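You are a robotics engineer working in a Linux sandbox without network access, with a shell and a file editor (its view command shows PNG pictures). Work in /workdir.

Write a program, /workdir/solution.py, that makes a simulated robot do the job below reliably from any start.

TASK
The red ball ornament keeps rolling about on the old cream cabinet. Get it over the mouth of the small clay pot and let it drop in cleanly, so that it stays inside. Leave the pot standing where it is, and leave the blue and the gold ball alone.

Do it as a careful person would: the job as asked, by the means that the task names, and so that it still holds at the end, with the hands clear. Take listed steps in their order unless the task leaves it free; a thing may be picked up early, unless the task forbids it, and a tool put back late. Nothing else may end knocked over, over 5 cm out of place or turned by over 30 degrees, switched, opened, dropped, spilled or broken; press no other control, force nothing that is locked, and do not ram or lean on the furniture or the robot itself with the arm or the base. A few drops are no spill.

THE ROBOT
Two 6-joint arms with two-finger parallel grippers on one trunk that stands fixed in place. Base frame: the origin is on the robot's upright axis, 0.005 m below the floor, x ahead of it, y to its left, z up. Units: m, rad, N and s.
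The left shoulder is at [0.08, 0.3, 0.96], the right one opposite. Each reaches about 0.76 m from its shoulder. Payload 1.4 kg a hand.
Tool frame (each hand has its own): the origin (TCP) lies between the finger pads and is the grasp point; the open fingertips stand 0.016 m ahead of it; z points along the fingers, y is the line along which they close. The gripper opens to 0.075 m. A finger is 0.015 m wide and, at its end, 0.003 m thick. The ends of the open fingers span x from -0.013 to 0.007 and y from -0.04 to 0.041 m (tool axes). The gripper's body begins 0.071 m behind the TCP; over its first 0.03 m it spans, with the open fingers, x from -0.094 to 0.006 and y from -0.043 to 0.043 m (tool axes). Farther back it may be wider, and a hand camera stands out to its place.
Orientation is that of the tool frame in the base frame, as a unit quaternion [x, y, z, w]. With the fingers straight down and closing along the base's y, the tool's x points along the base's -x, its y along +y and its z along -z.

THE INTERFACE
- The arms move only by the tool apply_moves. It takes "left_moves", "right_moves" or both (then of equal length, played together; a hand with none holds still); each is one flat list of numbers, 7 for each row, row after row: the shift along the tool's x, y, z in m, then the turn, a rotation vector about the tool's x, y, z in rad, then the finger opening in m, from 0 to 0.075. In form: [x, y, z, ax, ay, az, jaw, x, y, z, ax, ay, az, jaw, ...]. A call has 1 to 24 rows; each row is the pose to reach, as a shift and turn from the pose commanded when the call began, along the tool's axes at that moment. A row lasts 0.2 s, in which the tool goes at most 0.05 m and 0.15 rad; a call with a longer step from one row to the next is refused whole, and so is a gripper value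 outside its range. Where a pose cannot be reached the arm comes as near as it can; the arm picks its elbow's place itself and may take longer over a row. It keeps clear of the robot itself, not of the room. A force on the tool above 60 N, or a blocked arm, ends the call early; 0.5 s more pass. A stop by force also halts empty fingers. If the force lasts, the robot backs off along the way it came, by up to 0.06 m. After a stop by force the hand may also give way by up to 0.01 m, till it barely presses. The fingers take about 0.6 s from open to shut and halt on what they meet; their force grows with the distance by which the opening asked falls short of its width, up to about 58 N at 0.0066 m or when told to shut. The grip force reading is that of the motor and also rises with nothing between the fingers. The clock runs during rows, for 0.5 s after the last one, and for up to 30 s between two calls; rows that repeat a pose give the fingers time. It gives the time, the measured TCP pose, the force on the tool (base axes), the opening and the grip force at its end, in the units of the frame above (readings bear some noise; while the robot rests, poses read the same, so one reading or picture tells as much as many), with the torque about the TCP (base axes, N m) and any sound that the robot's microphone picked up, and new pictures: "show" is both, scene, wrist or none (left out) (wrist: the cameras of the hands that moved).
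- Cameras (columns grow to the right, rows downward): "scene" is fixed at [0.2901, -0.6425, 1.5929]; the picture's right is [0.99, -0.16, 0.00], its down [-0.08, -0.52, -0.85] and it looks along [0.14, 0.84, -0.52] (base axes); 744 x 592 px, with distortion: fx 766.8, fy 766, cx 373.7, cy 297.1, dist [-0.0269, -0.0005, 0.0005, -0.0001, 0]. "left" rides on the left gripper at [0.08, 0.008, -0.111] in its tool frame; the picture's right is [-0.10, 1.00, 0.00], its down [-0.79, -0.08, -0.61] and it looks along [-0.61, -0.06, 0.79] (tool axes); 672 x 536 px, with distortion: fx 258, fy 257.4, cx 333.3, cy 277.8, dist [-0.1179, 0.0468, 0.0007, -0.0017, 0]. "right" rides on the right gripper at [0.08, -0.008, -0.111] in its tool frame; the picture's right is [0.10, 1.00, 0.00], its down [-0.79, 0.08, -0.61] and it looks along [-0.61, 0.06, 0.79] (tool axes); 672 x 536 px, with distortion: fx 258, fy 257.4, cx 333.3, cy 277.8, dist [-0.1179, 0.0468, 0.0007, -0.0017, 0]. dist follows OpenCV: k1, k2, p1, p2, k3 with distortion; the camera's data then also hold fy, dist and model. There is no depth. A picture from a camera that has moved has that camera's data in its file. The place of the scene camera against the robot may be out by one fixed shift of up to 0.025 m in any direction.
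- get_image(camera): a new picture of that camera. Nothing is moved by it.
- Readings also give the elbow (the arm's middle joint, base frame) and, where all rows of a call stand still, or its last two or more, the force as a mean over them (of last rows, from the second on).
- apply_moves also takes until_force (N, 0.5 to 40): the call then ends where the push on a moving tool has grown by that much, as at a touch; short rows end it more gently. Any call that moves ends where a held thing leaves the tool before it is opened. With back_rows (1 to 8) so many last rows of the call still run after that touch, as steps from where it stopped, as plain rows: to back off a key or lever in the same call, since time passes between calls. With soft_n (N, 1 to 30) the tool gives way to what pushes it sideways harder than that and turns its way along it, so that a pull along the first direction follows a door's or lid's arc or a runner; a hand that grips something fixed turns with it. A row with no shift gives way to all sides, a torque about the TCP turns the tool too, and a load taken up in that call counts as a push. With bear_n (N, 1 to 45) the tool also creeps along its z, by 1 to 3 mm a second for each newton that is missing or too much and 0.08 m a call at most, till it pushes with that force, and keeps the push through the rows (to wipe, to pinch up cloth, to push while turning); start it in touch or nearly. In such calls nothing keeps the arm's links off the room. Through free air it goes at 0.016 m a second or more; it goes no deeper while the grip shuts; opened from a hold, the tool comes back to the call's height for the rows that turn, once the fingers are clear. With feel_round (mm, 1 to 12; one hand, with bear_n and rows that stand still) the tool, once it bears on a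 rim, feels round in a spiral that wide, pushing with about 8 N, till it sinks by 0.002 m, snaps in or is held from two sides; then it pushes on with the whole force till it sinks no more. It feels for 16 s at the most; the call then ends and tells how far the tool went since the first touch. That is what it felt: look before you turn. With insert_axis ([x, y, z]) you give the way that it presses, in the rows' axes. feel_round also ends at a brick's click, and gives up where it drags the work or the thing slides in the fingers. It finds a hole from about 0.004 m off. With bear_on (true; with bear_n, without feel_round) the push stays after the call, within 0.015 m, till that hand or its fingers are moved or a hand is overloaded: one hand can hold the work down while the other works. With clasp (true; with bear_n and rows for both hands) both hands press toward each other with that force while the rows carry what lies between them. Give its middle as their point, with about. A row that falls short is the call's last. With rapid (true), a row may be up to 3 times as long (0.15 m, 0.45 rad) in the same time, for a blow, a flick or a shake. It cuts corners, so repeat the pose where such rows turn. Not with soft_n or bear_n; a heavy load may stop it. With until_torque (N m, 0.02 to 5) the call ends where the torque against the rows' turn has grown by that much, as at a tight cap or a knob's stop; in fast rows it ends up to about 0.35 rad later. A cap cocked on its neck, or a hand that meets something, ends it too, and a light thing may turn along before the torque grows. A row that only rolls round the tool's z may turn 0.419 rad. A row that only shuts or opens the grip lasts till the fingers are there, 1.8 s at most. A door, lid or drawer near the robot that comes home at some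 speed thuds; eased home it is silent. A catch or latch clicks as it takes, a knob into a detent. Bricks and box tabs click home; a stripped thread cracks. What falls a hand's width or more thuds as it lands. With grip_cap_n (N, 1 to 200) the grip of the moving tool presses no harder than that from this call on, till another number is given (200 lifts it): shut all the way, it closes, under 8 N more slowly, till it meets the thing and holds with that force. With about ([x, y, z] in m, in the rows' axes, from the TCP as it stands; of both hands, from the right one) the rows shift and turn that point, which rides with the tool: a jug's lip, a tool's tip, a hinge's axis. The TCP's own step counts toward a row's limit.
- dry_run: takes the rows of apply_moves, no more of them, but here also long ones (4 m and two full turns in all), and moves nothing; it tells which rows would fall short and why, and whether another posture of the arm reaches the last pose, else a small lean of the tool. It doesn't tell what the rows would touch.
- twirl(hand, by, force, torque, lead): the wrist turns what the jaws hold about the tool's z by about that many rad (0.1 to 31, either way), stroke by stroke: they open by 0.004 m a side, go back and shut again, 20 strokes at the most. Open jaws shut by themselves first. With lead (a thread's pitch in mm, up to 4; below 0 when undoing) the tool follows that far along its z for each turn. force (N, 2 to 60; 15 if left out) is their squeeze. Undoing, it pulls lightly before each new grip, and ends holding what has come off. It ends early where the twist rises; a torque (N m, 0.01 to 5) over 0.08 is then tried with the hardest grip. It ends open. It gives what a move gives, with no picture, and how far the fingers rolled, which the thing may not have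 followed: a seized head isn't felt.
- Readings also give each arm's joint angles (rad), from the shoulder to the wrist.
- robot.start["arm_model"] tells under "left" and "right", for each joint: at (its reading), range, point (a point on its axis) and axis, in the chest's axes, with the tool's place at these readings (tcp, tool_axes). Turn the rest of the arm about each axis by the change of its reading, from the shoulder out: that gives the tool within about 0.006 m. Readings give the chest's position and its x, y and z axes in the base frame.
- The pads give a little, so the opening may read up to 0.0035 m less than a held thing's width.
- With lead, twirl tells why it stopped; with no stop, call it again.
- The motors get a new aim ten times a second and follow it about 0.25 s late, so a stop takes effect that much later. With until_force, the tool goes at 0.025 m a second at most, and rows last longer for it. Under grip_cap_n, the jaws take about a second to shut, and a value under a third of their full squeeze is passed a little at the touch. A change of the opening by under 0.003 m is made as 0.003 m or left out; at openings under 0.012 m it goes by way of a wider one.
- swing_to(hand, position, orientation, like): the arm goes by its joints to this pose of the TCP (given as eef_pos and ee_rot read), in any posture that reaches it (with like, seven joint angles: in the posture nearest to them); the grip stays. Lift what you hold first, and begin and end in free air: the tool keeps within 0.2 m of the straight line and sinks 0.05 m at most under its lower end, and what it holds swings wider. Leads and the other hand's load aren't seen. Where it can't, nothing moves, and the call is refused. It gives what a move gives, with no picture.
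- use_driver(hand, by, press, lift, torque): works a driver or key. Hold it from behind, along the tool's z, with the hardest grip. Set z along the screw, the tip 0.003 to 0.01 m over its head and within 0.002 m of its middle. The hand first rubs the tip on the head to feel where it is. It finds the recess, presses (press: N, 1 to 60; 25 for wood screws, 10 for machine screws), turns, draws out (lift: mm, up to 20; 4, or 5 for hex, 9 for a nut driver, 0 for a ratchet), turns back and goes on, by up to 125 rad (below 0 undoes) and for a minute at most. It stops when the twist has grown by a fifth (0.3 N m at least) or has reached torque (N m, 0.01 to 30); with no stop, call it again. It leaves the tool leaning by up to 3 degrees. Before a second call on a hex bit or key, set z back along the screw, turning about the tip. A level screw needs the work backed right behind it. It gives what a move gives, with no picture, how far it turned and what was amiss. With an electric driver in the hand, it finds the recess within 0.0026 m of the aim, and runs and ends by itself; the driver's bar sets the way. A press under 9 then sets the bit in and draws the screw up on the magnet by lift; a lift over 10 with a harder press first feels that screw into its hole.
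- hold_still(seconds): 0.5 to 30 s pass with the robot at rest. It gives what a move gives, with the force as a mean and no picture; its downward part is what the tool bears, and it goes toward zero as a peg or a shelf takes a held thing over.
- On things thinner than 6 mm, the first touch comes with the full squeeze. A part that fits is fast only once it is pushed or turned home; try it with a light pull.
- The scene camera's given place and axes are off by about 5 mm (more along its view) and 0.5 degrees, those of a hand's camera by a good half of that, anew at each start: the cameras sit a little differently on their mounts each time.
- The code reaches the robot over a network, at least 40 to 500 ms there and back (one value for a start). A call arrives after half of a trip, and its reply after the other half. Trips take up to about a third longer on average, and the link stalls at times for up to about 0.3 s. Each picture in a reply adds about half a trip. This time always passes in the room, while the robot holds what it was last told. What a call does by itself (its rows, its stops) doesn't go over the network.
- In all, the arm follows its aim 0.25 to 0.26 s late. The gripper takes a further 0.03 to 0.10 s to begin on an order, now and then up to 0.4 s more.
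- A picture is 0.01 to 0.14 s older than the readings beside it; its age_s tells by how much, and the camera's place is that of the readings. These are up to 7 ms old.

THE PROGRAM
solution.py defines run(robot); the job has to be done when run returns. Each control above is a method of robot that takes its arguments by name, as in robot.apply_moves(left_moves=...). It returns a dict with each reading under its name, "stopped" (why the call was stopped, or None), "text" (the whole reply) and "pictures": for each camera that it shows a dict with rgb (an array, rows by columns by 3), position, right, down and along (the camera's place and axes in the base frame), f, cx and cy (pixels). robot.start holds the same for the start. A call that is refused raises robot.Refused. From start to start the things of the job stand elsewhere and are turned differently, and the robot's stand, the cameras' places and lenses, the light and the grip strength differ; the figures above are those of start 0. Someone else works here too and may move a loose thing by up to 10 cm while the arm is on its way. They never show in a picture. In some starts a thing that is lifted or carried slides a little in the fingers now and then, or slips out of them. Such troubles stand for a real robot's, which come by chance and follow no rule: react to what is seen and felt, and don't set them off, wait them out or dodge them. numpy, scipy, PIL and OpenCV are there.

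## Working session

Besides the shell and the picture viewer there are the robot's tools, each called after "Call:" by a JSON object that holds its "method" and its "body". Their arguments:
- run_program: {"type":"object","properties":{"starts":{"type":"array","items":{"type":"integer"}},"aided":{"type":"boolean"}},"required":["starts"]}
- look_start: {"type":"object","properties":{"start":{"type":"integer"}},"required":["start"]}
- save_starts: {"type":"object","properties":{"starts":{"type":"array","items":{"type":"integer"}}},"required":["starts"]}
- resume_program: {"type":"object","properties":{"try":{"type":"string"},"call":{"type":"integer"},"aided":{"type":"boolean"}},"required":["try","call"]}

Start 0 reads:
time: 0.0
left_eef_pos: [0.3045, 0.2992, 0.8881]
left_ee_rot: [0.004, 1.0, 0.0, -0.002]
left_wrist_force: [-0.5, -0.2, -0.5]
left_torque: [0.01, 0.03, 0.0]
left_finger_gap: 0.0749
left_gripper_force: 0.0
left_joint angles: [0.005, 0.133, 0.0, 2.058, 0.955, 1.571, -0.003]
left_elbow: [0.1149, 0.3001, 1.2219]
right_eef_pos: [0.3056, -0.3004, 0.8843]
right_ee_rot: [0.0, 1.0, 0.003, 0.001]
right_wrist_force: [0.3, 0.0, -0.5]
right_torque: [0.03, 0.02, 0.01]
right_finger_gap: 0.0749
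right_gripper_force: 0.0
right_joint angles: [-0.003, 0.138, 0.0, 2.066, 0.935, 1.566, -0.005]
right_elbow: [0.1161, -0.3001, 1.222]
chest position: [0.0001, 0.0002, 0.96]
chest axes: [[1.0, 0.0, 0.0], [0.0, 1.0, 0.0], [0.0, 0.0, 1.0]]
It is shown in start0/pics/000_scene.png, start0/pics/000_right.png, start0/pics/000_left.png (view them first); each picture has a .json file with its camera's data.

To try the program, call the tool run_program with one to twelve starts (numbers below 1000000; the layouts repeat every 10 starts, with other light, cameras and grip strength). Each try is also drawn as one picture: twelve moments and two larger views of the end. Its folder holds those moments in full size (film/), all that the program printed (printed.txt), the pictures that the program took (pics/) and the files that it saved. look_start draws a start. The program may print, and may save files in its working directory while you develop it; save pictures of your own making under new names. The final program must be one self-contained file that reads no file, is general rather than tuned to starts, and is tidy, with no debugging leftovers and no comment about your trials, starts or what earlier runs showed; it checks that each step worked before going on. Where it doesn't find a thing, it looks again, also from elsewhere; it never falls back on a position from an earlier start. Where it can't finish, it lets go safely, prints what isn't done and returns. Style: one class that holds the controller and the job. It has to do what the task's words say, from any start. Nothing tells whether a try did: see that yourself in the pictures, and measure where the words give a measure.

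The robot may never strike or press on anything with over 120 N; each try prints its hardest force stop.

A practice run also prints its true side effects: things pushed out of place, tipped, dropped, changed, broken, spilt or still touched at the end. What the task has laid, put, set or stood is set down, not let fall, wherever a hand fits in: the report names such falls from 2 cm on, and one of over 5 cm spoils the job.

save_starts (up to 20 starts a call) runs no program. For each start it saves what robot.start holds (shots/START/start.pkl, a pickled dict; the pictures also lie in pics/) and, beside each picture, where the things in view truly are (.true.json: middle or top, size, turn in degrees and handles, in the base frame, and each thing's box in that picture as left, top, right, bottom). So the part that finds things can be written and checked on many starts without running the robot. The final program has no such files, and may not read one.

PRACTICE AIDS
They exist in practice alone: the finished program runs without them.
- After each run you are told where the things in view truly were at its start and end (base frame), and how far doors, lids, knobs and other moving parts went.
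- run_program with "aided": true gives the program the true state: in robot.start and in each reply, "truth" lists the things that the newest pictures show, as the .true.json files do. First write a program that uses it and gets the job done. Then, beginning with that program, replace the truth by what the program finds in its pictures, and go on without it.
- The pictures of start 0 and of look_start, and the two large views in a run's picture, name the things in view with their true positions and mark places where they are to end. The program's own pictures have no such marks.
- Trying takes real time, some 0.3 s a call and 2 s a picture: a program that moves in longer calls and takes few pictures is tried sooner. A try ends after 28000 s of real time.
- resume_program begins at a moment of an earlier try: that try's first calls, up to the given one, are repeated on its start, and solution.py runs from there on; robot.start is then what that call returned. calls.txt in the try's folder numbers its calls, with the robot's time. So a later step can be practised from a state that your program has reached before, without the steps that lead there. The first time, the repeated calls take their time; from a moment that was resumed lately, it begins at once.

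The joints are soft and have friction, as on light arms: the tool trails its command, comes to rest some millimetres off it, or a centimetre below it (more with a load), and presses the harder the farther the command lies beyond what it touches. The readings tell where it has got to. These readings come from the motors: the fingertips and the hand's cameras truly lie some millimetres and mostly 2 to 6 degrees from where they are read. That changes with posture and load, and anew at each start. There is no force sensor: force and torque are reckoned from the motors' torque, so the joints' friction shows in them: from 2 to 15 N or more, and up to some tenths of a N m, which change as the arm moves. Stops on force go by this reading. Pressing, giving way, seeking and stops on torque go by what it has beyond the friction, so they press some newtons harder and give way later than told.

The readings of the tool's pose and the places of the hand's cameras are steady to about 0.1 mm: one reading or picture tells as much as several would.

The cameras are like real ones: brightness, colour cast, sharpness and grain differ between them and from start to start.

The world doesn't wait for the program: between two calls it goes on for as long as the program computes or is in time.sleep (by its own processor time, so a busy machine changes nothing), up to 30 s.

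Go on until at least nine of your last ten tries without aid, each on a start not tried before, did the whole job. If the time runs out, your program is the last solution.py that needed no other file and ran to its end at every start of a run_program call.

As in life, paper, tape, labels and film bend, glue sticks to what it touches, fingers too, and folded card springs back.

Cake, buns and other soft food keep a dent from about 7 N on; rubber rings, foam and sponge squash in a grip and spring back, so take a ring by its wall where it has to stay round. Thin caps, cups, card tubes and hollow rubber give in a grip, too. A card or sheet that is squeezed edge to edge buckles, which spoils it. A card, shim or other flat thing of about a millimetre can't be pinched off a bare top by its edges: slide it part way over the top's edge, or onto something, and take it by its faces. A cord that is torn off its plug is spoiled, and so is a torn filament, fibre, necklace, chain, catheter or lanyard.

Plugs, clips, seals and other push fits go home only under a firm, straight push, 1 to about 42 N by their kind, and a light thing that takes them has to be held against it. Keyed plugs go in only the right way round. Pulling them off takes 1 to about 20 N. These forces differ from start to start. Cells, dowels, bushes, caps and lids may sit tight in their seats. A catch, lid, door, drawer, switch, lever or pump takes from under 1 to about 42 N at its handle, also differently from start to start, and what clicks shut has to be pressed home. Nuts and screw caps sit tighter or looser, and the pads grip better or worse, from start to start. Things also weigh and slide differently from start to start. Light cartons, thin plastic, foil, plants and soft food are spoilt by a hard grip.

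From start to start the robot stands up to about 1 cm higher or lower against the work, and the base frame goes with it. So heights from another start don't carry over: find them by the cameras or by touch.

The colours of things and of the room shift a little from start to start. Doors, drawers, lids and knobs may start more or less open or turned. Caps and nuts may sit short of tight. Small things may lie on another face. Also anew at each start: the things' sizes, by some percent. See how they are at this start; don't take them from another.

```bash
cd /workdir; ls -laR . | head -50; cat start0/pics/*.json
```

```text
.:
total 16
drwxr-xr-x  4 agent agent 4096 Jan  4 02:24 .
drwxr-xr-x 22 root  root  4096 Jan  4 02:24 ..
drwxr-xr-x  2 agent agent 4096 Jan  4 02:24 pics
drwxr-xr-x  3 agent agent 4096 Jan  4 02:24 start0

./pics:
total 8
drwxr-xr-x 2 agent agent 4096 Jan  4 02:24 .
drwxr-xr-x 4 agent agent 4096 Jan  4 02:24 ..

./start0:
total 12
drwxr-xr-x 3 agent agent 4096 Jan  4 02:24 .
drwxr-xr-x 4 agent agent 4096 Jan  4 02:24 ..
drwxr-xr-x 2 agent agent 4096 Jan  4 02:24 pics

./start0/pics:
total 1528
drwxr-xr-x 2 agent agent   4096 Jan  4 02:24 .
drwxr-xr-x 3 agent agent   4096 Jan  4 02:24 ..
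-rw-r--r-- 1 agent agent    275 Jan  1  1970 000_left.json
-rw-r--r-- 1 agent agent 544166 Jan  1  1970 000_left.png
-rw-r--r-- 1 agent agent    276 Jan  1  1970 000_right.json
-rw-r--r-- 1 agent agent 412715 Jan  1  1970 000_right.png
-rw-r--r-- 1 agent agent    279 Jan  1  1970 000_scene.json
-rw-r--r-- 1 agent agent 585647 Jan  1  1970 000_scene.png
{"position": [0.2261, 0.3074, 0.9993], "right": [0.1069, 0.9942, 0.0005], "down": [0.7884, -0.085, 0.6094], "along": [0.6058, -0.0647, -0.793], "f": 258.0, "cx": 333.3, "cy": 277.8, "fy": 257.4, "dist": [-0.1179, 0.0468, 0.0007, -0.0017, 0], "model": "radial", "age_s": 0.11}{"position": [0.225, -0.3093, 0.9951], "right": [-0.0975, 0.9952, 0.0041], "down": [0.7848, 0.0744, 0.6153], "along": [0.612, 0.0632, -0.7883], "f": 258.0, "cx": 333.3, "cy": 277.8, "fy": 257.4, "dist": [-0.1179, 0.0468, 0.0007, -0.0017, 0], "model": "radial", "age_s": 0.112}{"position": [0.2901, -0.6425, 1.5929], "right": [0.9872, -0.1595, 0.0], "down": [-0.0836, -0.5175, -0.8516], "along": [0.1359, 0.8407, -0.5242], "f": 766.8, "cx": 373.7, "cy": 297.1, "fy": 766.0, "dist": [-0.0269, -0.0005, 0.0005, -0.0001, 0], "model": "radial", "age_s": 0.122}
```

View /workdir/start0/pics/000_scene.png

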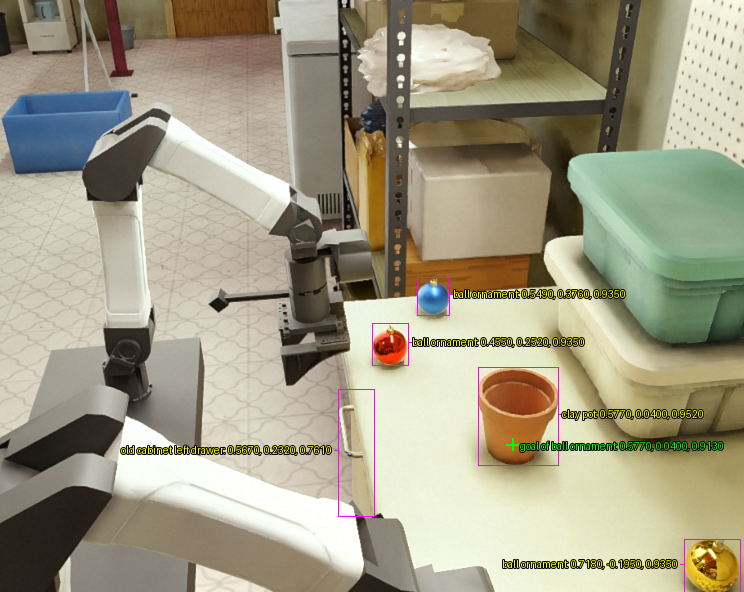

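View /workdir/start0/pics/000_right.png

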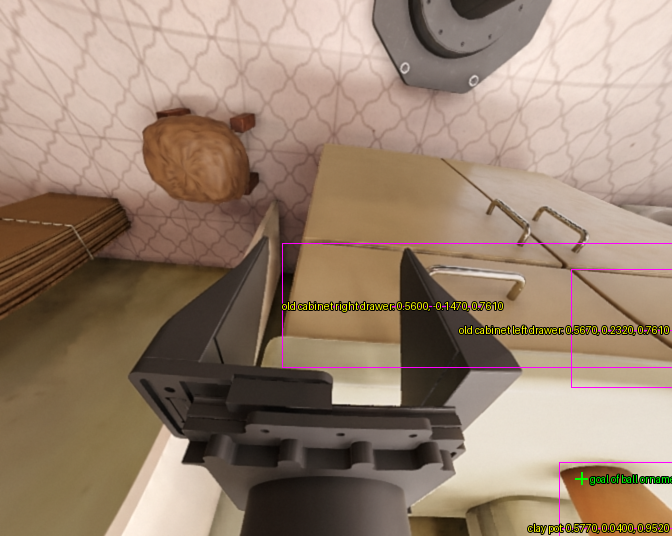

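View /workdir/start0/pics/000_left.png

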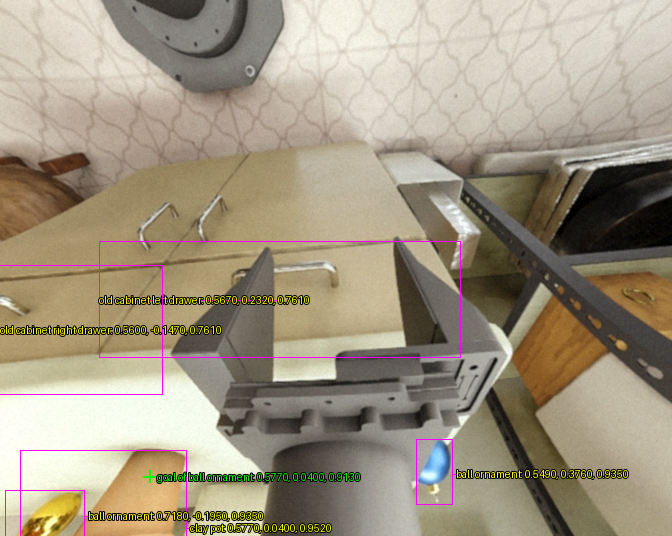

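Call:
{"method": "save_starts", "body": {"starts": [0,1,2,3,4,5,6,7,8,9,10,11,12,13,14,15,16,17,18,19]}}

```text
shots/0: start.pkl, pics/000_scene.true.json, pics/000_right.true.json, pics/000_left.true.json
shots/1: start.pkl, pics/000_scene.true.json, pics/000_right.true.json, pics/000_left.true.json
shots/2: start.pkl, pics/000_scene.true.json, pics/000_right.true.json, pics/000_left.true.json
shots/3: start.pkl, pics/000_scene.true.json, pics/000_right.true.json, pics/000_left.true.json
shots/4: start.pkl, pics/000_scene.true.json, pics/000_right.true.json, pics/000_left.true.json
shots/5: start.pkl, pics/000_scene.true.json, pics/000_right.true.json, pics/000_left.true.json
shots/6: start.pkl, pics/000_scene.true.json, pics/000_right.true.json, pics/000_left.true.json
shots/7: start.pkl, pics/000_scene.true.json, pics/000_right.true.json, pics/000_left.true.json
shots/8: start.pkl, pics/000_scene.true.json, pics/000_right.true.json, pics/000_left.true.json
shots/9: start.pkl, pics/000_scene.true.json, pics/000_right.true.json, pics/000_left.true.json
shots/10: start.pkl, pics/000_scene.true.json, pics/000_right.true.json, pics/000_left.true.json
shots/11: start.pkl, pics/000_scene.true.json, pics/000_right.true.json, pics/000_left.true.json
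shots/12: start.pkl, pics/000_scene.true.json, pics/000_right.true.json, pics/000_left.true.json
shots/13: start.pkl, pics/000_scene.true.json, pics/000_right.true.json, pics/000_left.true.json
shots/14: start.pkl, pics/000_scene.true.json, pics/000_right.true.json, pics/000_left.true.json
shots/15: start.pkl, pics/000_scene.true.json, pics/000_right.true.json, pics/000_left.true.json
shots/16: start.pkl, pics/000_scene.true.json, pics/000_right.true.json, pics/000_left.true.json
shots/17: start.pkl, pics/000_scene.true.json, pics/000_right.true.json, pics/000_left.true.json
shots/18: start.pkl, pics/000_scene.true.json, pics/000_right.true.json, pics/000_left.true.json
shots/19: start.pkl, pics/000_scene.true.json, pics/000_right.true.json, pics/000_left.true.json
```

```bash
cd /workdir; ls -R shots/0; cat shots/0/pics/*true.json; python3 -c "
import pickle
d=pickle.load(open('shots/0/start.pkl','rb'))
for k,v in d.items():
    if k=='pictures':
        for c,p in v.items(): print(c,{a:(b if a!='rgb' else b.shape) for a,b in p.items()})
    else: print(k,repr(v))
"; nproc; free -g; python3 -c "import cv2,scipy,numpy,sys;print(cv2.__version__,scipy.__version__,numpy.__version__,sys.version)"; pip list 2>/dev/null
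```

```text
shots/0:
pics
start.pkl

shots/0/pics:
000_left.json
000_left.png
000_left.true.json
000_right.json
000_right.png
000_right.true.json
000_scene.json
000_scene.png
000_scene.true.json
{"time_s": 0.0, "things": [{"name": "ball ornament", "centre": [0.455, 0.252, 0.935], "size": [0.054, 0.054, 0.06], "yaw": 93.0, "tilt": 0, "foot_top_z": [0.905, 0.965]}, {"name": "clay pot", "centre": [0.577, 0.04, 0.952], "size": [0.099, 0.099, 0.092], "yaw": -117.0, "tilt": 0, "foot_top_z": [0.905, 0.998], "box": [20, 450, 186, 604]}, {"name": "ball ornament", "centre": [0.549, 0.376, 0.935], "size": [0.054, 0.054, 0.06], "yaw": 179.0, "tilt": 0, "foot_top_z": [0.905, 0.965], "box": [416, 439, 452, 504]}, {"name": "old cabinet left drawer", "centre": [0.567, 0.232, 0.761], "handles": [[0.382, 0.241, 0.785]], "moves": "slides", "axis": [-1.0, 0.02, 0.0], "now": 0.0, "shut_open": [0.0, 0.38], "box": [99, 241, 460, 357]}, {"name": "old cabinet right drawer", "centre": [0.56, -0.147, 0.761], "handles": [[0.374, -0.149, 0.785]], "moves": "slides", "axis": [-1.0, 0.02, 0.0], "now": 0.0, "shut_open": [0.0, 0.38], "box": [-196, 265, 162, 394]}, {"name": "ball ornament", "centre": [0.718, -0.195, 0.935], "size": [0.054, 0.054, 0.06], "yaw": 179.0, "tilt": 0, "foot_top_z": [0.905, 0.965], "box": [5, 490, 84, 575]}]}{"time_s": 0.0, "things": [{"name": "ball ornament", "centre": [0.455, 0.252, 0.935], "size": [0.054, 0.054, 0.06], "yaw": 93.0, "tilt": 0, "foot_top_z": [0.905, 0.965]}, {"name": "clay pot", "centre": [0.577, 0.04, 0.952], "size": [0.099, 0.099, 0.092], "yaw": -117.0, "tilt": 0, "foot_top_z": [0.905, 0.998], "box": [559, 462, 1000, 799]}, {"name": "ball ornament", "centre": [0.549, 0.376, 0.935], "size": [0.054, 0.054, 0.06], "yaw": 179.0, "tilt": 0, "foot_top_z": [0.905, 0.965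]}, {"name": "old cabinet left drawer", "centre": [0.567, 0.232, 0.761], "handles": [[0.382, 0.241, 0.785]], "moves": "slides", "axis": [-1.0, 0.02, 0.0], "now": 0.0, "shut_open": [0.0, 0.38], "box": [571, 269, 853, 387]}, {"name": "old cabinet right drawer", "centre": [0.56, -0.147, 0.761], "handles": [[0.374, -0.149, 0.785]], "moves": "slides", "axis": [-1.0, 0.02, 0.0], "now": 0.0, "shut_open": [0.0, 0.38], "box": [282, 243, 697, 367]}, {"name": "ball ornament", "centre": [0.718, -0.195, 0.935], "size": [0.054, 0.054, 0.06], "yaw": 179.0, "tilt": 0, "foot_top_z": [0.905, 0.965]}]}{"time_s": 0.0, "things": [{"name": "ball ornament", "centre": [0.455, 0.252, 0.935], "size": [0.054, 0.054, 0.06], "yaw": 93.0, "tilt": 0, "foot_top_z": [0.905, 0.965], "box": [372, 323, 408, 365]}, {"name": "clay pot", "centre": [0.577, 0.04, 0.952], "size": [0.099, 0.099, 0.092], "yaw": -117.0, "tilt": 0, "foot_top_z": [0.905, 0.998], "box": [478, 367, 558, 465]}, {"name": "ball ornament", "centre": [0.549, 0.376, 0.935], "size": [0.054, 0.054, 0.06], "yaw": 179.0, "tilt": 0, "foot_top_z": [0.905, 0.965], "box": [417, 277, 449, 315]}, {"name": "old cabinet left drawer", "centre": [0.567, 0.232, 0.761], "handles": [[0.382, 0.241, 0.785]], "moves": "slides", "axis": [-1.0, 0.02, 0.0], "now": 0.0, "shut_open": [0.0, 0.38], "box": [338, 389, 374, 516]}, {"name": "old cabinet right drawer", "centre": [0.56, -0.147, 0.761], "handles": [[0.374, -0.149, 0.785]], "moves": "slides", "axis": [-1.0, 0.02, 0.0], "now": 0.0, "shut_open": [0.0, 0.38]}, {"name": "ball ornament", "centre": [0.718, -0.195, 0.935], "size": [0.054, 0.054, 0.06], "yaw": 179.0, "tilt": 0, "foot_top_z": [0.905, 0.965], "box": [684, 539, 740, 593]}]}stopped None
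text 'time: 0.0\nleft_eef_pos: [0.3045, 0.2992, 0.8881]\nleft_ee_rot: [0.004, 1.0, 0.0, -0.002]\nleft_wrist_force: [-0.5, -0.2, -0.5]\nleft_torque: [0.01, 0.03, 0.0]\nleft_finger_gap: 0.0749\nleft_gripper_force: 0.0\nleft_joint angles: [0.005, 0.133, 0.0, 2.058, 0.955, 1.571, -0.003]\nleft_elbow: [0.1149, 0.3001, 1.2219]\nright_eef_pos: [0.3056, -0.3004, 0.8843]\nright_ee_rot: [0.0, 1.0, 0.003, 0.001]\nright_wrist_force: [0.3, 0.0, -0.5]\nright_torque: [0.03, 0.02, 0.01]\nright_finger_gap: 0.0749\nright_gripper_force: 0.0\nright_joint angles: [-0.003, 0.138, 0.0, 2.066, 0.935, 1.566, -0.005]\nright_elbow: [0.1161, -0.3001, 1.222]\nchest position: [0.0001, 0.0002, 0.96]\nchest axes: [[1.0, 0.0, 0.0], [0.0, 1.0, 0.0], [0.0, 0.0, 1.0]]'
time 0.0
left_eef_pos [0.3045, 0.2992, 0.8881]
left_ee_rot [0.004, 1.0, 0.0, -0.002]
left_wrist_force [-0.5, -0.2, -0.5]
left_torque [0.01, 0.03, 0.0]
left_finger_gap 0.0749
left_gripper_force 0.0
left_joint angles [0.005, 0.133, 0.0, 2.058, 0.955, 1.571, -0.003]
left_elbow [0.1149, 0.3001, 1.2219]
right_eef_pos [0.3056, -0.3004, 0.8843]
right_ee_rot [0.0, 1.0, 0.003, 0.001]
right_wrist_force [0.3, 0.0, -0.5]
right_torque [0.03, 0.02, 0.01]
right_finger_gap 0.0749
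right_gripper_force 0.0
right_joint angles [-0.003, 0.138, 0.0, 2.066, 0.935, 1.566, -0.005]
right_elbow [0.1161, -0.3001, 1.222]
chest position [0.0001, 0.0002, 0.96]
chest axes [[1.0, 0.0, 0.0], [0.0, 1.0, 0.0], [0.0, 0.0, 1.0]]
scene {'position': array([ 0.2901, -0.6425,  1.5929]), 'right': array([ 0.9872, -0.1595,  0.    ]), 'down': array([-0.0836, -0.5175, -0.8516]), 'along': array([ 0.1359,  0.8407, -0.5242]), 'f': 766.8, 'cx': 373.7, 'cy': 297.1, 'fy': 766.0, 'dist': array([-0.0269, -0.0005,  0.0005, -0.0001,  0.    ]), 'model': 'radial', 'age_s': 0.122, 'rgb': (592, 744, 3)}
right {'position': array([ 0.225 , -0.3093,  0.9951]), 'right': array([-0.0975,  0.9952,  0.0041]), 'down': array([0.7848, 0.0744, 0.6153]), 'along': array([ 0.612 ,  0.0632, -0.7883]), 'f': 258.0, 'cx': 333.3, 'cy': 277.8, 'fy': 257.4, 'dist': array([-0.1179,  0.0468,  0.0007, -0.0017,  0.    ]), 'model': 'radial', 'age_s': 0.112, 'rgb': (536, 672, 3)}
left {'position': array([0.2261, 0.3074, 0.9993]), 'right': array([1.069e-01, 9.942e-01, 5.000e-04]), 'down': array([ 0.7884, -0.085 ,  0.6094]), 'along': array([ 0.6058, -0.0647, -0.793 ]), 'f': 258.0, 'cx': 333.3, 'cy': 277.8, 'fy': 257.4, 'dist': array([-0.1179,  0.0468,  0.0007, -0.0017,  0.    ]), 'model': 'radial', 'age_s': 0.11, 'rgb': (536, 672, 3)}
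arm_model {'left': {'at': [0.00506, 0.13352, 0.0, 2.05687, 0.95539, 1.57132, -0.00367], 'range': [[-2.58309, 3.01942], [-1.53589, 2.05949], [0.0, 0.0], [0.03491, 3.05433], [-1.53589, 1.53589], [0.03491, 3.10669], [-2.05949, 2.05949]], 'point': [[0.06, 0.3, -0.0409], [0.08, 0.2999, 0.0], [0.08, 0.2999, 0.0], [0.1151, 0.2997, 0.2617], [0.3494, 0.2985, 0.1682], [0.3886, 0.2983, 0.0941], [0.349, 0.2986, 0.0589]], 'axis': [[0.0, 0.0, -1.0], [0.0051, 1.0, 0.0], [0.0, 0.0, 0.0], [0.0051, 1.0, 0.0], [0.0051, 1.0, 0.0], [1.0, -0.0051, -0.0042], [0.0042, -0.0006, 1.0]], 'slides': [False, False, False, False, False, False, False], 'tcp': [0.3044, 0.299, -0.0719], 'tool_axes': [[-1.0, 0.0087, 0.0042], [0.0087, 1.0, 0.0006], [-0.0042, 0.0006, -1.0]]}, 'right': {'at': [-0.00401, 0.13753, 0.0, 2.06699, 0.9348, 1.56626, -0.00489], 'range': [[-2.58309, 3.01942], [-1.53589, 2.05949], [0.0, 0.0], [0.03491, 3.05433], [-1.53589, 1.53589], [0.03491, 3.10669], [-2.05949, 2.05949]], 'point': [[0.06, -0.3, -0.0409], [0.08, -0.3001, 0.0], [0.08, -0.3001, 0.0], [0.1162, -0.3002, 0.2615], [0.3491, -0.3011, 0.1648], [0.3888, -0.3013, 0.0909], [0.3494, -0.301, 0.0555]], 'axis': [[0.0, 0.0, 1.0], [0.004, 1.0, 0.0], [0.0, 0.0, 0.0], [0.004, 1.0, 0.0], [0.004, 1.0, 0.0], [-1.0, 0.004, -0.0024], [0.0024, 0.0044, -1.0]], 'slides': [False, False, False, False, False, False, False], 'tcp': [0.3057, -0.3005, -0.0756], 'tool_axes': [[-1.0, -0.0008, -0.0024], [-0.0008, 1.0, 0.0044], [0.0024, 0.0044, -1.0]]}}
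2
               total        used        free      shared  buff/cache   available
Mem:               3           0           3           0           0           3
Swap:              0           0           0
4.12.0 1.16.1 2.3.5 3.13.15 (main, Aug  5 2026, 12:25:43) [GCC 15.3.0]
```

```bash
cd /workdir; cat > summ.py <<'E'
import pickle, json, sys, numpy as np, cv2
ids=[int(a) for a in sys.argv[1:]]
for s in ids:
    d=pickle.load(open(f'shots/{s}/start.pkl','rb'))
    t=json.load(open(f'shots/{s}/pics/000_scene.true.json'))
    p=d['pictures']['scene']
    print(s,'cam',p['position'],p['along'],p['f'],p['rgb'].shape,'L',d['left_eef_pos'],'R',d['right_eef_pos'])
    for th in t['things']:
        if 'drawer' in th['name']: print('    ',th['name'],th['centre'],th['handles'],th['axis'])
        else: print('    ',th['name'],th['centre'],th.get('size'),th.get('yaw'),th.get('tilt'),th.get('foot_top_z'),th.get('box'))
E
python3 summ.py $(seq 0 19)
python3 - <<'E'
import pickle,numpy as np,cv2
for k in range(5):
    ims=[]
    for s in range(4*k,4*k+4):
        d=pickle.load(open(f'/workdir/shots/{s}/start.pkl','rb'))
        im=d['pictures']['scene']['rgb'][:,:,::-1].copy()
        cv2.putText(im,str(s),(10,30),0,1,(0,0,255),2)
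        ims.append(cv2.resize(im,(744,592)))
    cv2.imwrite(f'/workdir/pics/m{k}.png',np.vstack([np.hstack(ims[:2]),np.hstack(ims[2:])]))
E
```

```text
0 cam [ 0.2901 -0.6425  1.5929] [ 0.1359  0.8407 -0.5242] 766.8 (592, 744, 3) L [0.3045, 0.2992, 0.8881] R [0.3056, -0.3004, 0.8843]
     ball ornament [0.455, 0.252, 0.935] [0.054, 0.054, 0.06] 93.0 0 [0.905, 0.965] [372, 323, 408, 365]
     clay pot [0.577, 0.04, 0.952] [0.099, 0.099, 0.092] -117.0 0 [0.905, 0.998] [478, 367, 558, 465]
     ball ornament [0.549, 0.376, 0.935] [0.054, 0.054, 0.06] 179.0 0 [0.905, 0.965] [417, 277, 449, 315]
     old cabinet left drawer [0.567, 0.232, 0.761] [[0.382, 0.241, 0.785]] [-1.0, 0.02, 0.0]
     old cabinet right drawer [0.56, -0.147, 0.761] [[0.374, -0.149, 0.785]] [-1.0, 0.02, 0.0]
     ball ornament [0.718, -0.195, 0.935] [0.054, 0.054, 0.06] 179.0 0 [0.905, 0.965] [684, 539, 740, 593]
1 cam [ 0.2698 -0.6653  1.6469] [ 0.2817  0.6419 -0.7132] 766.8 (592, 744, 3) L [0.3058, 0.2998, 0.8854] R [0.3048, -0.3008, 0.8841]
     ball ornament [0.653, -0.117, 0.931] [0.055, 0.055, 0.061] 30.0 0 [0.9, 0.961] [451, 300, 494, 345]
     clay pot [0.568, -0.289, 0.947] [0.101, 0.101, 0.094] 134.0 0 [0.9, 0.994] [439, 376, 536, 489]
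     old cabinet right drawer [0.561, -0.171, 0.756] [[0.376, -0.168, 0.78]] [-1.0, 0.05, 0.0]
     old cabinet left drawer [0.578, 0.208, 0.756] [[0.393, 0.221, 0.78]] [-1.0, 0.05, 0.0]
     ball ornament [0.549, 0.007, 0.931] [0.055, 0.055, 0.061] 177.0 0 [0.9, 0.961] [339, 261, 380, 305]
     ball ornament [0.719, -0.224, 0.931] [0.055, 0.055, 0.061] 177.0 0 [0.9, 0.961] [540, 343, 586, 389]
2 cam [0.4891 0.5257 1.7298] [-0.0698 -0.5667 -0.8209] 766.8 (592, 744, 3) L [0.3041, 0.3027, 0.8892] R [0.3055, -0.3023, 0.8842]
     ball ornament [0.611, 0.13, 0.926] [0.055, 0.055, 0.061] -45.0 0 [0.896, 0.957] [199, 401, 247, 449]
     clay pot [0.495, 0.127, 0.943] [0.1, 0.1, 0.093] 10.0 0 [0.896, 0.99] [274, 344, 366, 447]
     ball ornament [0.535, 0.378, 0.926] [0.055, 0.055, 0.061] 179.0 0 [0.896, 0.957] None
     old cabinet left drawer [0.553, 0.21, 0.752] [[0.367, 0.219, 0.776]] [-1.0, 0.02, 0.0]
     old cabinet right drawer [0.546, -0.169, 0.752] [[0.36, -0.171, 0.776]] [-1.0, 0.02, 0.0]
     ball ornament [0.705, -0.217, 0.926] [0.055, 0.055, 0.061] 179.0 0 [0.896, 0.957] [133, 187, 174, 227]
3 cam [ 0.0038 -0.8365  1.8554] [ 0.3879  0.6013 -0.6985] 766.8 (592, 744, 3) L [0.305, 0.3022, 0.8842] R [0.3061, -0.3, 0.8845]
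     ball ornament [0.649, -0.072, 0.936] [0.052, 0.052, 0.058] 34.0 0 [0.907, 0.965] [438, 256, 467, 288]
     clay pot [0.623, -0.303, 0.951] [0.095, 0.095, 0.089] -91.0 0 [0.907, 0.996] [501, 313, 564, 387]
     old cabinet left drawer [0.552, 0.234, 0.763] [[0.367, 0.229, 0.787]] [-1.0, -0.05, 0.0]
     old cabinet right drawer [0.572, -0.145, 0.763] [[0.387, -0.16, 0.787]] [-1.0, -0.05, 0.0]
     ball ornament [0.543, 0.027, 0.936] [0.052, 0.052, 0.058] -177.0 0 [0.907, 0.965] [357, 246, 386, 277]
     ball ornament [0.734, -0.182, 0.936] [0.052, 0.052, 0.058] -177.0 0 [0.907, 0.965] [514, 275, 545, 306]
4 cam [0.1863 0.5609 1.6217] [ 0.2715 -0.685  -0.676 ] 535.6 (592, 744, 3) L [0.3969, 0.2984, 0.886] R [0.3067, -0.3023, 0.8846]
     ball ornament [0.521, -0.157, 0.923] [0.055, 0.055, 0.06] -24.0 0 [0.893, 0.953] [329, 275, 358, 306]
     clay pot [0.632, -0.221, 0.939] [0.1, 0.1, 0.093] -80.0 0 [0.893, 0.986] [279, 220, 329, 280]
     old cabinet left drawer [0.627, 0.187, 0.749] [[0.442, 0.201, 0.773]] [-1.0, 0.05, 0.0]
     old cabinet right drawer [0.608, -0.192, 0.749] [[0.423, -0.188, 0.773]] [-1.0, 0.05, 0.0]
     ball ornament [0.596, -0.033, 0.923] [0.055, 0.055, 0.06] 177.0 0 [0.893, 0.953] [263, 309, 294, 340]
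5 cam [ 0.1176 -0.5477  1.5742] [ 0.3754  0.6606 -0.6502] 567.0 (592, 744, 3) L [0.3072, 0.3018, 0.8844] R [0.3959, -0.3009, 0.8842]
     ball ornament [0.503, 0.183, 0.932] [0.053, 0.053, 0.058] -175.0 0 [0.903, 0.962] [358, 250, 386, 282]
     clay pot [0.684, -0.004, 0.948] [0.097, 0.097, 0.09] 138.0 0 [0.903, 0.993] [491, 247, 551, 316]
     ball ornament [0.517, 0.272, 0.932] [0.053, 0.053, 0.058] -173.0 0 [0.903, 0.962] [342, 224, 369, 256]
     old cabinet left drawer [0.601, 0.307, 0.759] [[0.416, 0.291, 0.783]] [-0.99, -0.11, 0.0]
     old cabinet right drawer [0.644, -0.07, 0.759] [[0.461, -0.097, 0.783]] [-0.99, -0.11, 0.0]
6 cam [0.272  0.705  1.5062] [ 0.2482 -0.8758 -0.4141] 766.8 (592, 744, 3) L [0.3063, 0.2979, 0.884] R [0.3973, -0.3009, 0.8836]
     ball ornament [0.643, 0.045, 0.94] [0.056, 0.056, 0.061] -69.0 0 [0.91, 0.971] [209, 439, 256, 494]
     clay pot [0.543, -0.152, 0.957] [0.101, 0.101, 0.095] -58.0 0 [0.91, 1.004] [323, 337, 398, 427]
     old cabinet left drawer [0.6, 0.279, 0.766] [[0.416, 0.262, 0.79]] [-0.99, -0.12, 0.0]
     ball ornament [0.596, 0.145, 0.94] [0.056, 0.056, 0.061] -173.0 0 [0.91, 0.971] [205, 501, 259, 561]
     old cabinet right drawer [0.646, -0.098, 0.766] [[0.462, -0.125, 0.79]] [-0.99, -0.12, 0.0]
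7 cam [0.0528 0.8106 1.8403] [ 0.2764 -0.6713 -0.6878] 766.8 (592, 744, 3) L [0.3035, 0.3008, 0.8879] R [0.3054, -0.2976, 0.8843]
     ball ornament [0.516, 0.046, 0.921] [0.053, 0.053, 0.058] 136.0 0 [0.891, 0.95] [285, 318, 317, 351]
     clay pot [0.498, -0.096, 0.936] [0.096, 0.096, 0.09] -26.0 0 [0.891, 0.981] [316, 239, 373, 307]
     old cabinet right drawer [0.538, -0.149, 0.747] [[0.353, -0.134, 0.771]] [-0.99, 0.11, 0.0]
     old cabinet left drawer [0.58, 0.228, 0.747] [[0.397, 0.254, 0.771]] [-0.99, 0.11, 0.0]
     ball ornament [0.618, 0.199, 0.921] [0.053, 0.053, 0.058] 174.0 0 [0.891, 0.95] [183, 365, 217, 399]
     ball ornament [0.691, -0.212, 0.921] [0.053, 0.053, 0.058] 174.0 0 [0.891, 0.95] [266, 206, 293, 236]
8 cam [-0.047  -1.2575  1.9026] [ 0.3206  0.7505 -0.578 ] 766.8 (592, 744, 3) L [0.3976, 0.3028, 0.8849] R [0.3063, -0.3021, 0.8842]
     ball ornament [0.585, -0.051, 0.927] [0.054, 0.054, 0.059] -60.0 0 [0.897, 0.956] [408, 295, 432, 323]
     clay pot [0.512, -0.257, 0.943] [0.098, 0.098, 0.091] -130.0 0 [0.897, 0.988] [411, 336, 460, 399]
     old cabinet left drawer [0.65, 0.21, 0.753] [[0.466, 0.232, 0.777]] [-1.0, 0.09, 0.0]
     ball ornament [0.62, 0.099, 0.927] [0.054, 0.054, 0.059] 175.0 0 [0.897, 0.956] [394, 258, 417, 284]
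     old cabinet right drawer [0.617, -0.168, 0.753] [[0.432, -0.157, 0.777]] [-1.0, 0.09, 0.0]
9 cam [0.0921 0.5936 1.5673] [ 0.2391 -0.7352 -0.6343] 534.2 (592, 744, 3) L [0.3048, 0.2989, 0.8846] R [0.3057, -0.3024, 0.8844]
     ball ornament [0.423, -0.06, 0.932] [0.052, 0.052, 0.057] 73.0 0 [0.903, 0.96] [294, 300, 324, 332]
     clay pot [0.437, -0.207, 0.947] [0.094, 0.094, 0.088] -90.0 0 [0.903, 0.991] [306, 229, 356, 289]
     ball ornament [0.552, 0.158, 0.932] [0.052, 0.052, 0.057] 177.0 0 [0.903, 0.96] [158, 373, 193, 406]
     old cabinet left drawer [0.578, 0.242, 0.759] [[0.393, 0.258, 0.783]] [-1.0, 0.06, 0.0]
     old cabinet right drawer [0.555, -0.137, 0.759] [[0.37, -0.131, 0.783]] [-1.0, 0.06, 0.0]
     ball ornament [0.712, -0.192, 0.932] [0.052, 0.052, 0.057] 177.0 0 [0.903, 0.96] [193, 232, 219, 261]
10 cam [0.737  0.6686 2.0075] [-0.2968 -0.505  -0.8105] 766.8 (592, 744, 3) L [0.3048, 0.2999, 0.8881] R [0.3059, -0.302, 0.8842]
     ball ornament [0.455, 0.252, 0.935] [0.054, 0.054, 0.06] 93.0 0 [0.905, 0.965] [383, 443, 419, 480]
     clay pot [0.577, 0.04, 0.952] [0.099, 0.099, 0.092] -117.0 0 [0.905, 0.998] [236, 343, 294, 416]
     ball ornament [0.549, 0.376, 0.935] [0.054, 0.054, 0.06] 179.0 0 [0.905, 0.965] [370, 545, 409, 587]
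     old cabinet left drawer [0.567, 0.232, 0.761] [[0.382, 0.241, 0.785]] [-1.0, 0.02, 0.0]
     old cabinet right drawer [0.56, -0.147, 0.761] [[0.374, -0.149, 0.785]] [-1.0, 0.02, 0.0]
     ball ornament [0.718, -0.195, 0.935] [0.054, 0.054, 0.06] 179.0 0 [0.905, 0.965] None
11 cam [ 0.5848 -0.7212  1.6159] [-0.1231  0.7021 -0.7014] 766.8 (592, 744, 3) L [0.3058, 0.3001, 0.8859] R [0.3049, -0.3029, 0.8842]
     ball ornament [0.653, -0.117, 0.931] [0.055, 0.055, 0.061] 30.0 0 [0.9, 0.961] [480, 354, 527, 402]
     clay pot [0.568, -0.289, 0.947] [0.101, 0.101, 0.094] 134.0 0 [0.9, 0.994] [361, 414, 467, 537]
     old cabinet right drawer [0.561, -0.171, 0.756] [[0.376, -0.168, 0.78]] [-1.0, 0.05, 0.0]
     old cabinet left drawer [0.578, 0.208, 0.756] [[0.393, 0.221, 0.78]] [-1.0, 0.05, 0.0]
     ball ornament [0.549, 0.007, 0.931] [0.055, 0.055, 0.061] 177.0 0 [0.9, 0.961] [406, 270, 448, 315]
     ball ornament [0.719, -0.224, 0.931] [0.055, 0.055, 0.061] 177.0 0 [0.9, 0.961] [534, 437, 565, 486]
12 cam [-0.0295  0.3975  1.6353] [ 0.5685 -0.4996 -0.6536] 766.8 (592, 744, 3) L [0.3028, 0.3014, 0.8893] R [0.3049, -0.2991, 0.8844]
     ball ornament [0.611, 0.13, 0.926] [0.055, 0.055, 0.061] -45.0 0 [0.896, 0.957] [153, 351, 196, 398]
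     clay pot [0.495, 0.127, 0.943] [0.1, 0.1, 0.093] 10.0 0 [0.896, 0.99] [176, 358, 267, 466]
     ball ornament [0.535, 0.378, 0.926] [0.055, 0.055, 0.061] 179.0 0 [0.896, 0.957] [-3, 502, 32, 557]
     old cabinet left drawer [0.553, 0.21, 0.752] [[0.367, 0.219, 0.776]] [-1.0, 0.02, 0.0]
     old cabinet right drawer [0.546, -0.169, 0.752] [[0.36, -0.171, 0.776]] [-1.0, 0.02, 0.0]
     ball ornament [0.705, -0.217, 0.926] [0.055, 0.055, 0.061] 179.0 0 [0.896, 0.957] [325, 212, 361, 252]
13 cam [ 0.1327 -0.3973  1.7891] [ 0.4523  0.3885 -0.8028] 746.9 (592, 744, 3) L [0.3055, 0.2997, 0.8843] R [0.3056, -0.3021, 0.8843]
     ball ornament [0.649, -0.072, 0.936] [0.052, 0.052, 0.058] 34.0 0 [0.907, 0.965] [421, 294, 458, 330]
     clay pot [0.623, -0.303, 0.951] [0.095, 0.095, 0.089] -91.0 0 [0.907, 0.996] [540, 361, 620, 449]
     old cabinet left drawer [0.552, 0.234, 0.763] [[0.367, 0.229, 0.787]] [-1.0, -0.05, 0.0]
     old cabinet right drawer [0.572, -0.145, 0.763] [[0.387, -0.16, 0.787]] [-1.0, -0.05, 0.0]
     ball ornament [0.543, 0.027, 0.936] [0.052, 0.052, 0.058] -177.0 0 [0.907, 0.965] [319, 303, 356, 340]
     ball ornament [0.734, -0.182, 0.936] [0.052, 0.052, 0.058] -177.0 0 [0.907, 0.965] [519, 297, 557, 333]
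14 cam [0.2269 0.6416 2.0481] [ 0.1726 -0.5497 -0.8173] 744.1 (592, 744, 3) L [0.3966, 0.2976, 0.8862] R [0.3068, -0.2979, 0.8847]
     ball ornament [0.521, -0.157, 0.923] [0.055, 0.055, 0.06] -24.0 0 [0.893, 0.953] [339, 251, 368, 280]
     clay pot [0.632, -0.221, 0.939] [0.1, 0.1, 0.093] -80.0 0 [0.893, 0.986] [282, 185, 334, 248]
     old cabinet left drawer [0.627, 0.187, 0.749] [[0.442, 0.201, 0.773]] [-1.0, 0.05, 0.0]
     old cabinet right drawer [0.608, -0.192, 0.749] [[0.423, -0.188, 0.773]] [-1.0, 0.05, 0.0]
     ball ornament [0.596, -0.033, 0.923] [0.055, 0.055, 0.06] 177.0 0 [0.893, 0.953] [277, 292, 307, 322]
15 cam [ 0.0766 -0.6588  1.9716] [ 0.296   0.5441 -0.785 ] 766.8 (592, 744, 3) L [0.3067, 0.3008, 0.8846] R [0.3959, -0.2995, 0.8841]
     ball ornament [0.503, 0.183, 0.932] [0.053, 0.053, 0.058] -175.0 0 [0.903, 0.962] [352, 241, 380, 271]
     clay pot [0.684, -0.004, 0.948] [0.097, 0.097, 0.09] 138.0 0 [0.903, 0.993] [483, 243, 541, 311]
     ball ornament [0.517, 0.272, 0.932] [0.053, 0.053, 0.058] -173.0 0 [0.903, 0.962] [336, 207, 364, 237]
     old cabinet left drawer [0.601, 0.307, 0.759] [[0.416, 0.291, 0.783]] [-0.99, -0.11, 0.0]
     old cabinet right drawer [0.644, -0.07, 0.759] [[0.461, -0.097, 0.783]] [-0.99, -0.11, 0.0]
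16 cam [0.1288 0.6826 2.0099] [ 0.2575 -0.5483 -0.7957] 758.0 (592, 744, 3) L [0.3056, 0.3006, 0.8843] R [0.397, -0.2988, 0.8831]
     ball ornament [0.643, 0.045, 0.94] [0.056, 0.056, 0.061] -69.0 0 [0.91, 0.971] [250, 291, 282, 322]
     clay pot [0.543, -0.152, 0.957] [0.101, 0.101, 0.095] -58.0 0 [0.91, 1.004] [337, 203, 393, 271]
     old cabinet left drawer [0.6, 0.279, 0.766] [[0.416, 0.262, 0.79]] [-0.99, -0.12, 0.0]
     ball ornament [0.596, 0.145, 0.94] [0.056, 0.056, 0.061] -173.0 0 [0.91, 0.971] [244, 344, 277, 376]
     old cabinet right drawer [0.646, -0.098, 0.766] [[0.462, -0.125, 0.79]] [-0.99, -0.12, 0.0]
17 cam [0.1453 0.4411 1.7202] [ 0.2637 -0.5143 -0.8161] 577.1 (592, 744, 3) L [0.3034, 0.3007, 0.8879] R [0.3057, -0.2974, 0.8846]
     ball ornament [0.516, 0.046, 0.921] [0.053, 0.053, 0.058] 136.0 0 [0.891, 0.95] [272, 308, 304, 340]
     clay pot [0.498, -0.096, 0.936] [0.096, 0.096, 0.09] -26.0 0 [0.891, 0.981] [308, 222, 366, 290]
     old cabinet right drawer [0.538, -0.149, 0.747] [[0.353, -0.134, 0.771]] [-0.99, 0.11, 0.0]
     old cabinet left drawer [0.58, 0.228, 0.747] [[0.397, 0.254, 0.771]] [-0.99, 0.11, 0.0]
     ball ornament [0.618, 0.199, 0.921] [0.053, 0.053, 0.058] 174.0 0 [0.891, 0.95] [162, 356, 198, 390]
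     ball ornament [0.691, -0.212, 0.921] [0.053, 0.053, 0.058] 174.0 0 [0.891, 0.95] [269, 174, 296, 203]
18 cam [0.2402 0.5441 1.658 ] [ 0.1931 -0.6661 -0.7204] 522.1 (592, 744, 3) L [0.3973, 0.3032, 0.8849] R [0.3063, -0.3025, 0.8841]
     ball ornament [0.585, -0.051, 0.927] [0.054, 0.054, 0.059] -60.0 0 [0.897, 0.956] [269, 288, 298, 317]
     clay pot [0.512, -0.257, 0.943] [0.098, 0.098, 0.091] -130.0 0 [0.897, 0.988] [330, 204, 378, 261]
     old cabinet left drawer [0.65, 0.21, 0.753] [[0.466, 0.232, 0.777]] [-1.0, 0.09, 0.0]
     ball ornament [0.62, 0.099, 0.927] [0.054, 0.054, 0.059] 175.0 0 [0.897, 0.956] [215, 344, 246, 375]
     old cabinet right drawer [0.617, -0.168, 0.753] [[0.432, -0.157, 0.777]] [-1.0, 0.09, 0.0]
19 cam [0.1333 0.716  1.9714] [ 0.14   -0.6163 -0.775 ] 752.3 (592, 744, 3) L [0.3054, 0.3001, 0.8851] R [0.306, -0.3024, 0.8843]
     ball ornament [0.423, -0.06, 0.932] [0.052, 0.052, 0.057] 73.0 0 [0.903, 0.96] [303, 295, 333, 324]
     clay pot [0.437, -0.207, 0.947] [0.094, 0.094, 0.088] -90.0 0 [0.903, 0.991] [304, 206, 357, 269]
     ball ornament [0.552, 0.158, 0.932] [0.052, 0.052, 0.057] 177.0 0 [0.903, 0.96] [187, 384, 220, 416]
     old cabinet left drawer [0.578, 0.242, 0.759] [[0.393, 0.258, 0.783]] [-1.0, 0.06, 0.0]
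     old cabinet right drawer [0.555, -0.137, 0.759] [[0.37, -0.131, 0.783]] [-1.0, 0.06, 0.0]
     ball ornament [0.712, -0.192, 0.932] [0.052, 0.052, 0.057] 177.0 0 [0.903, 0.96] [178, 216, 205, 244]
```

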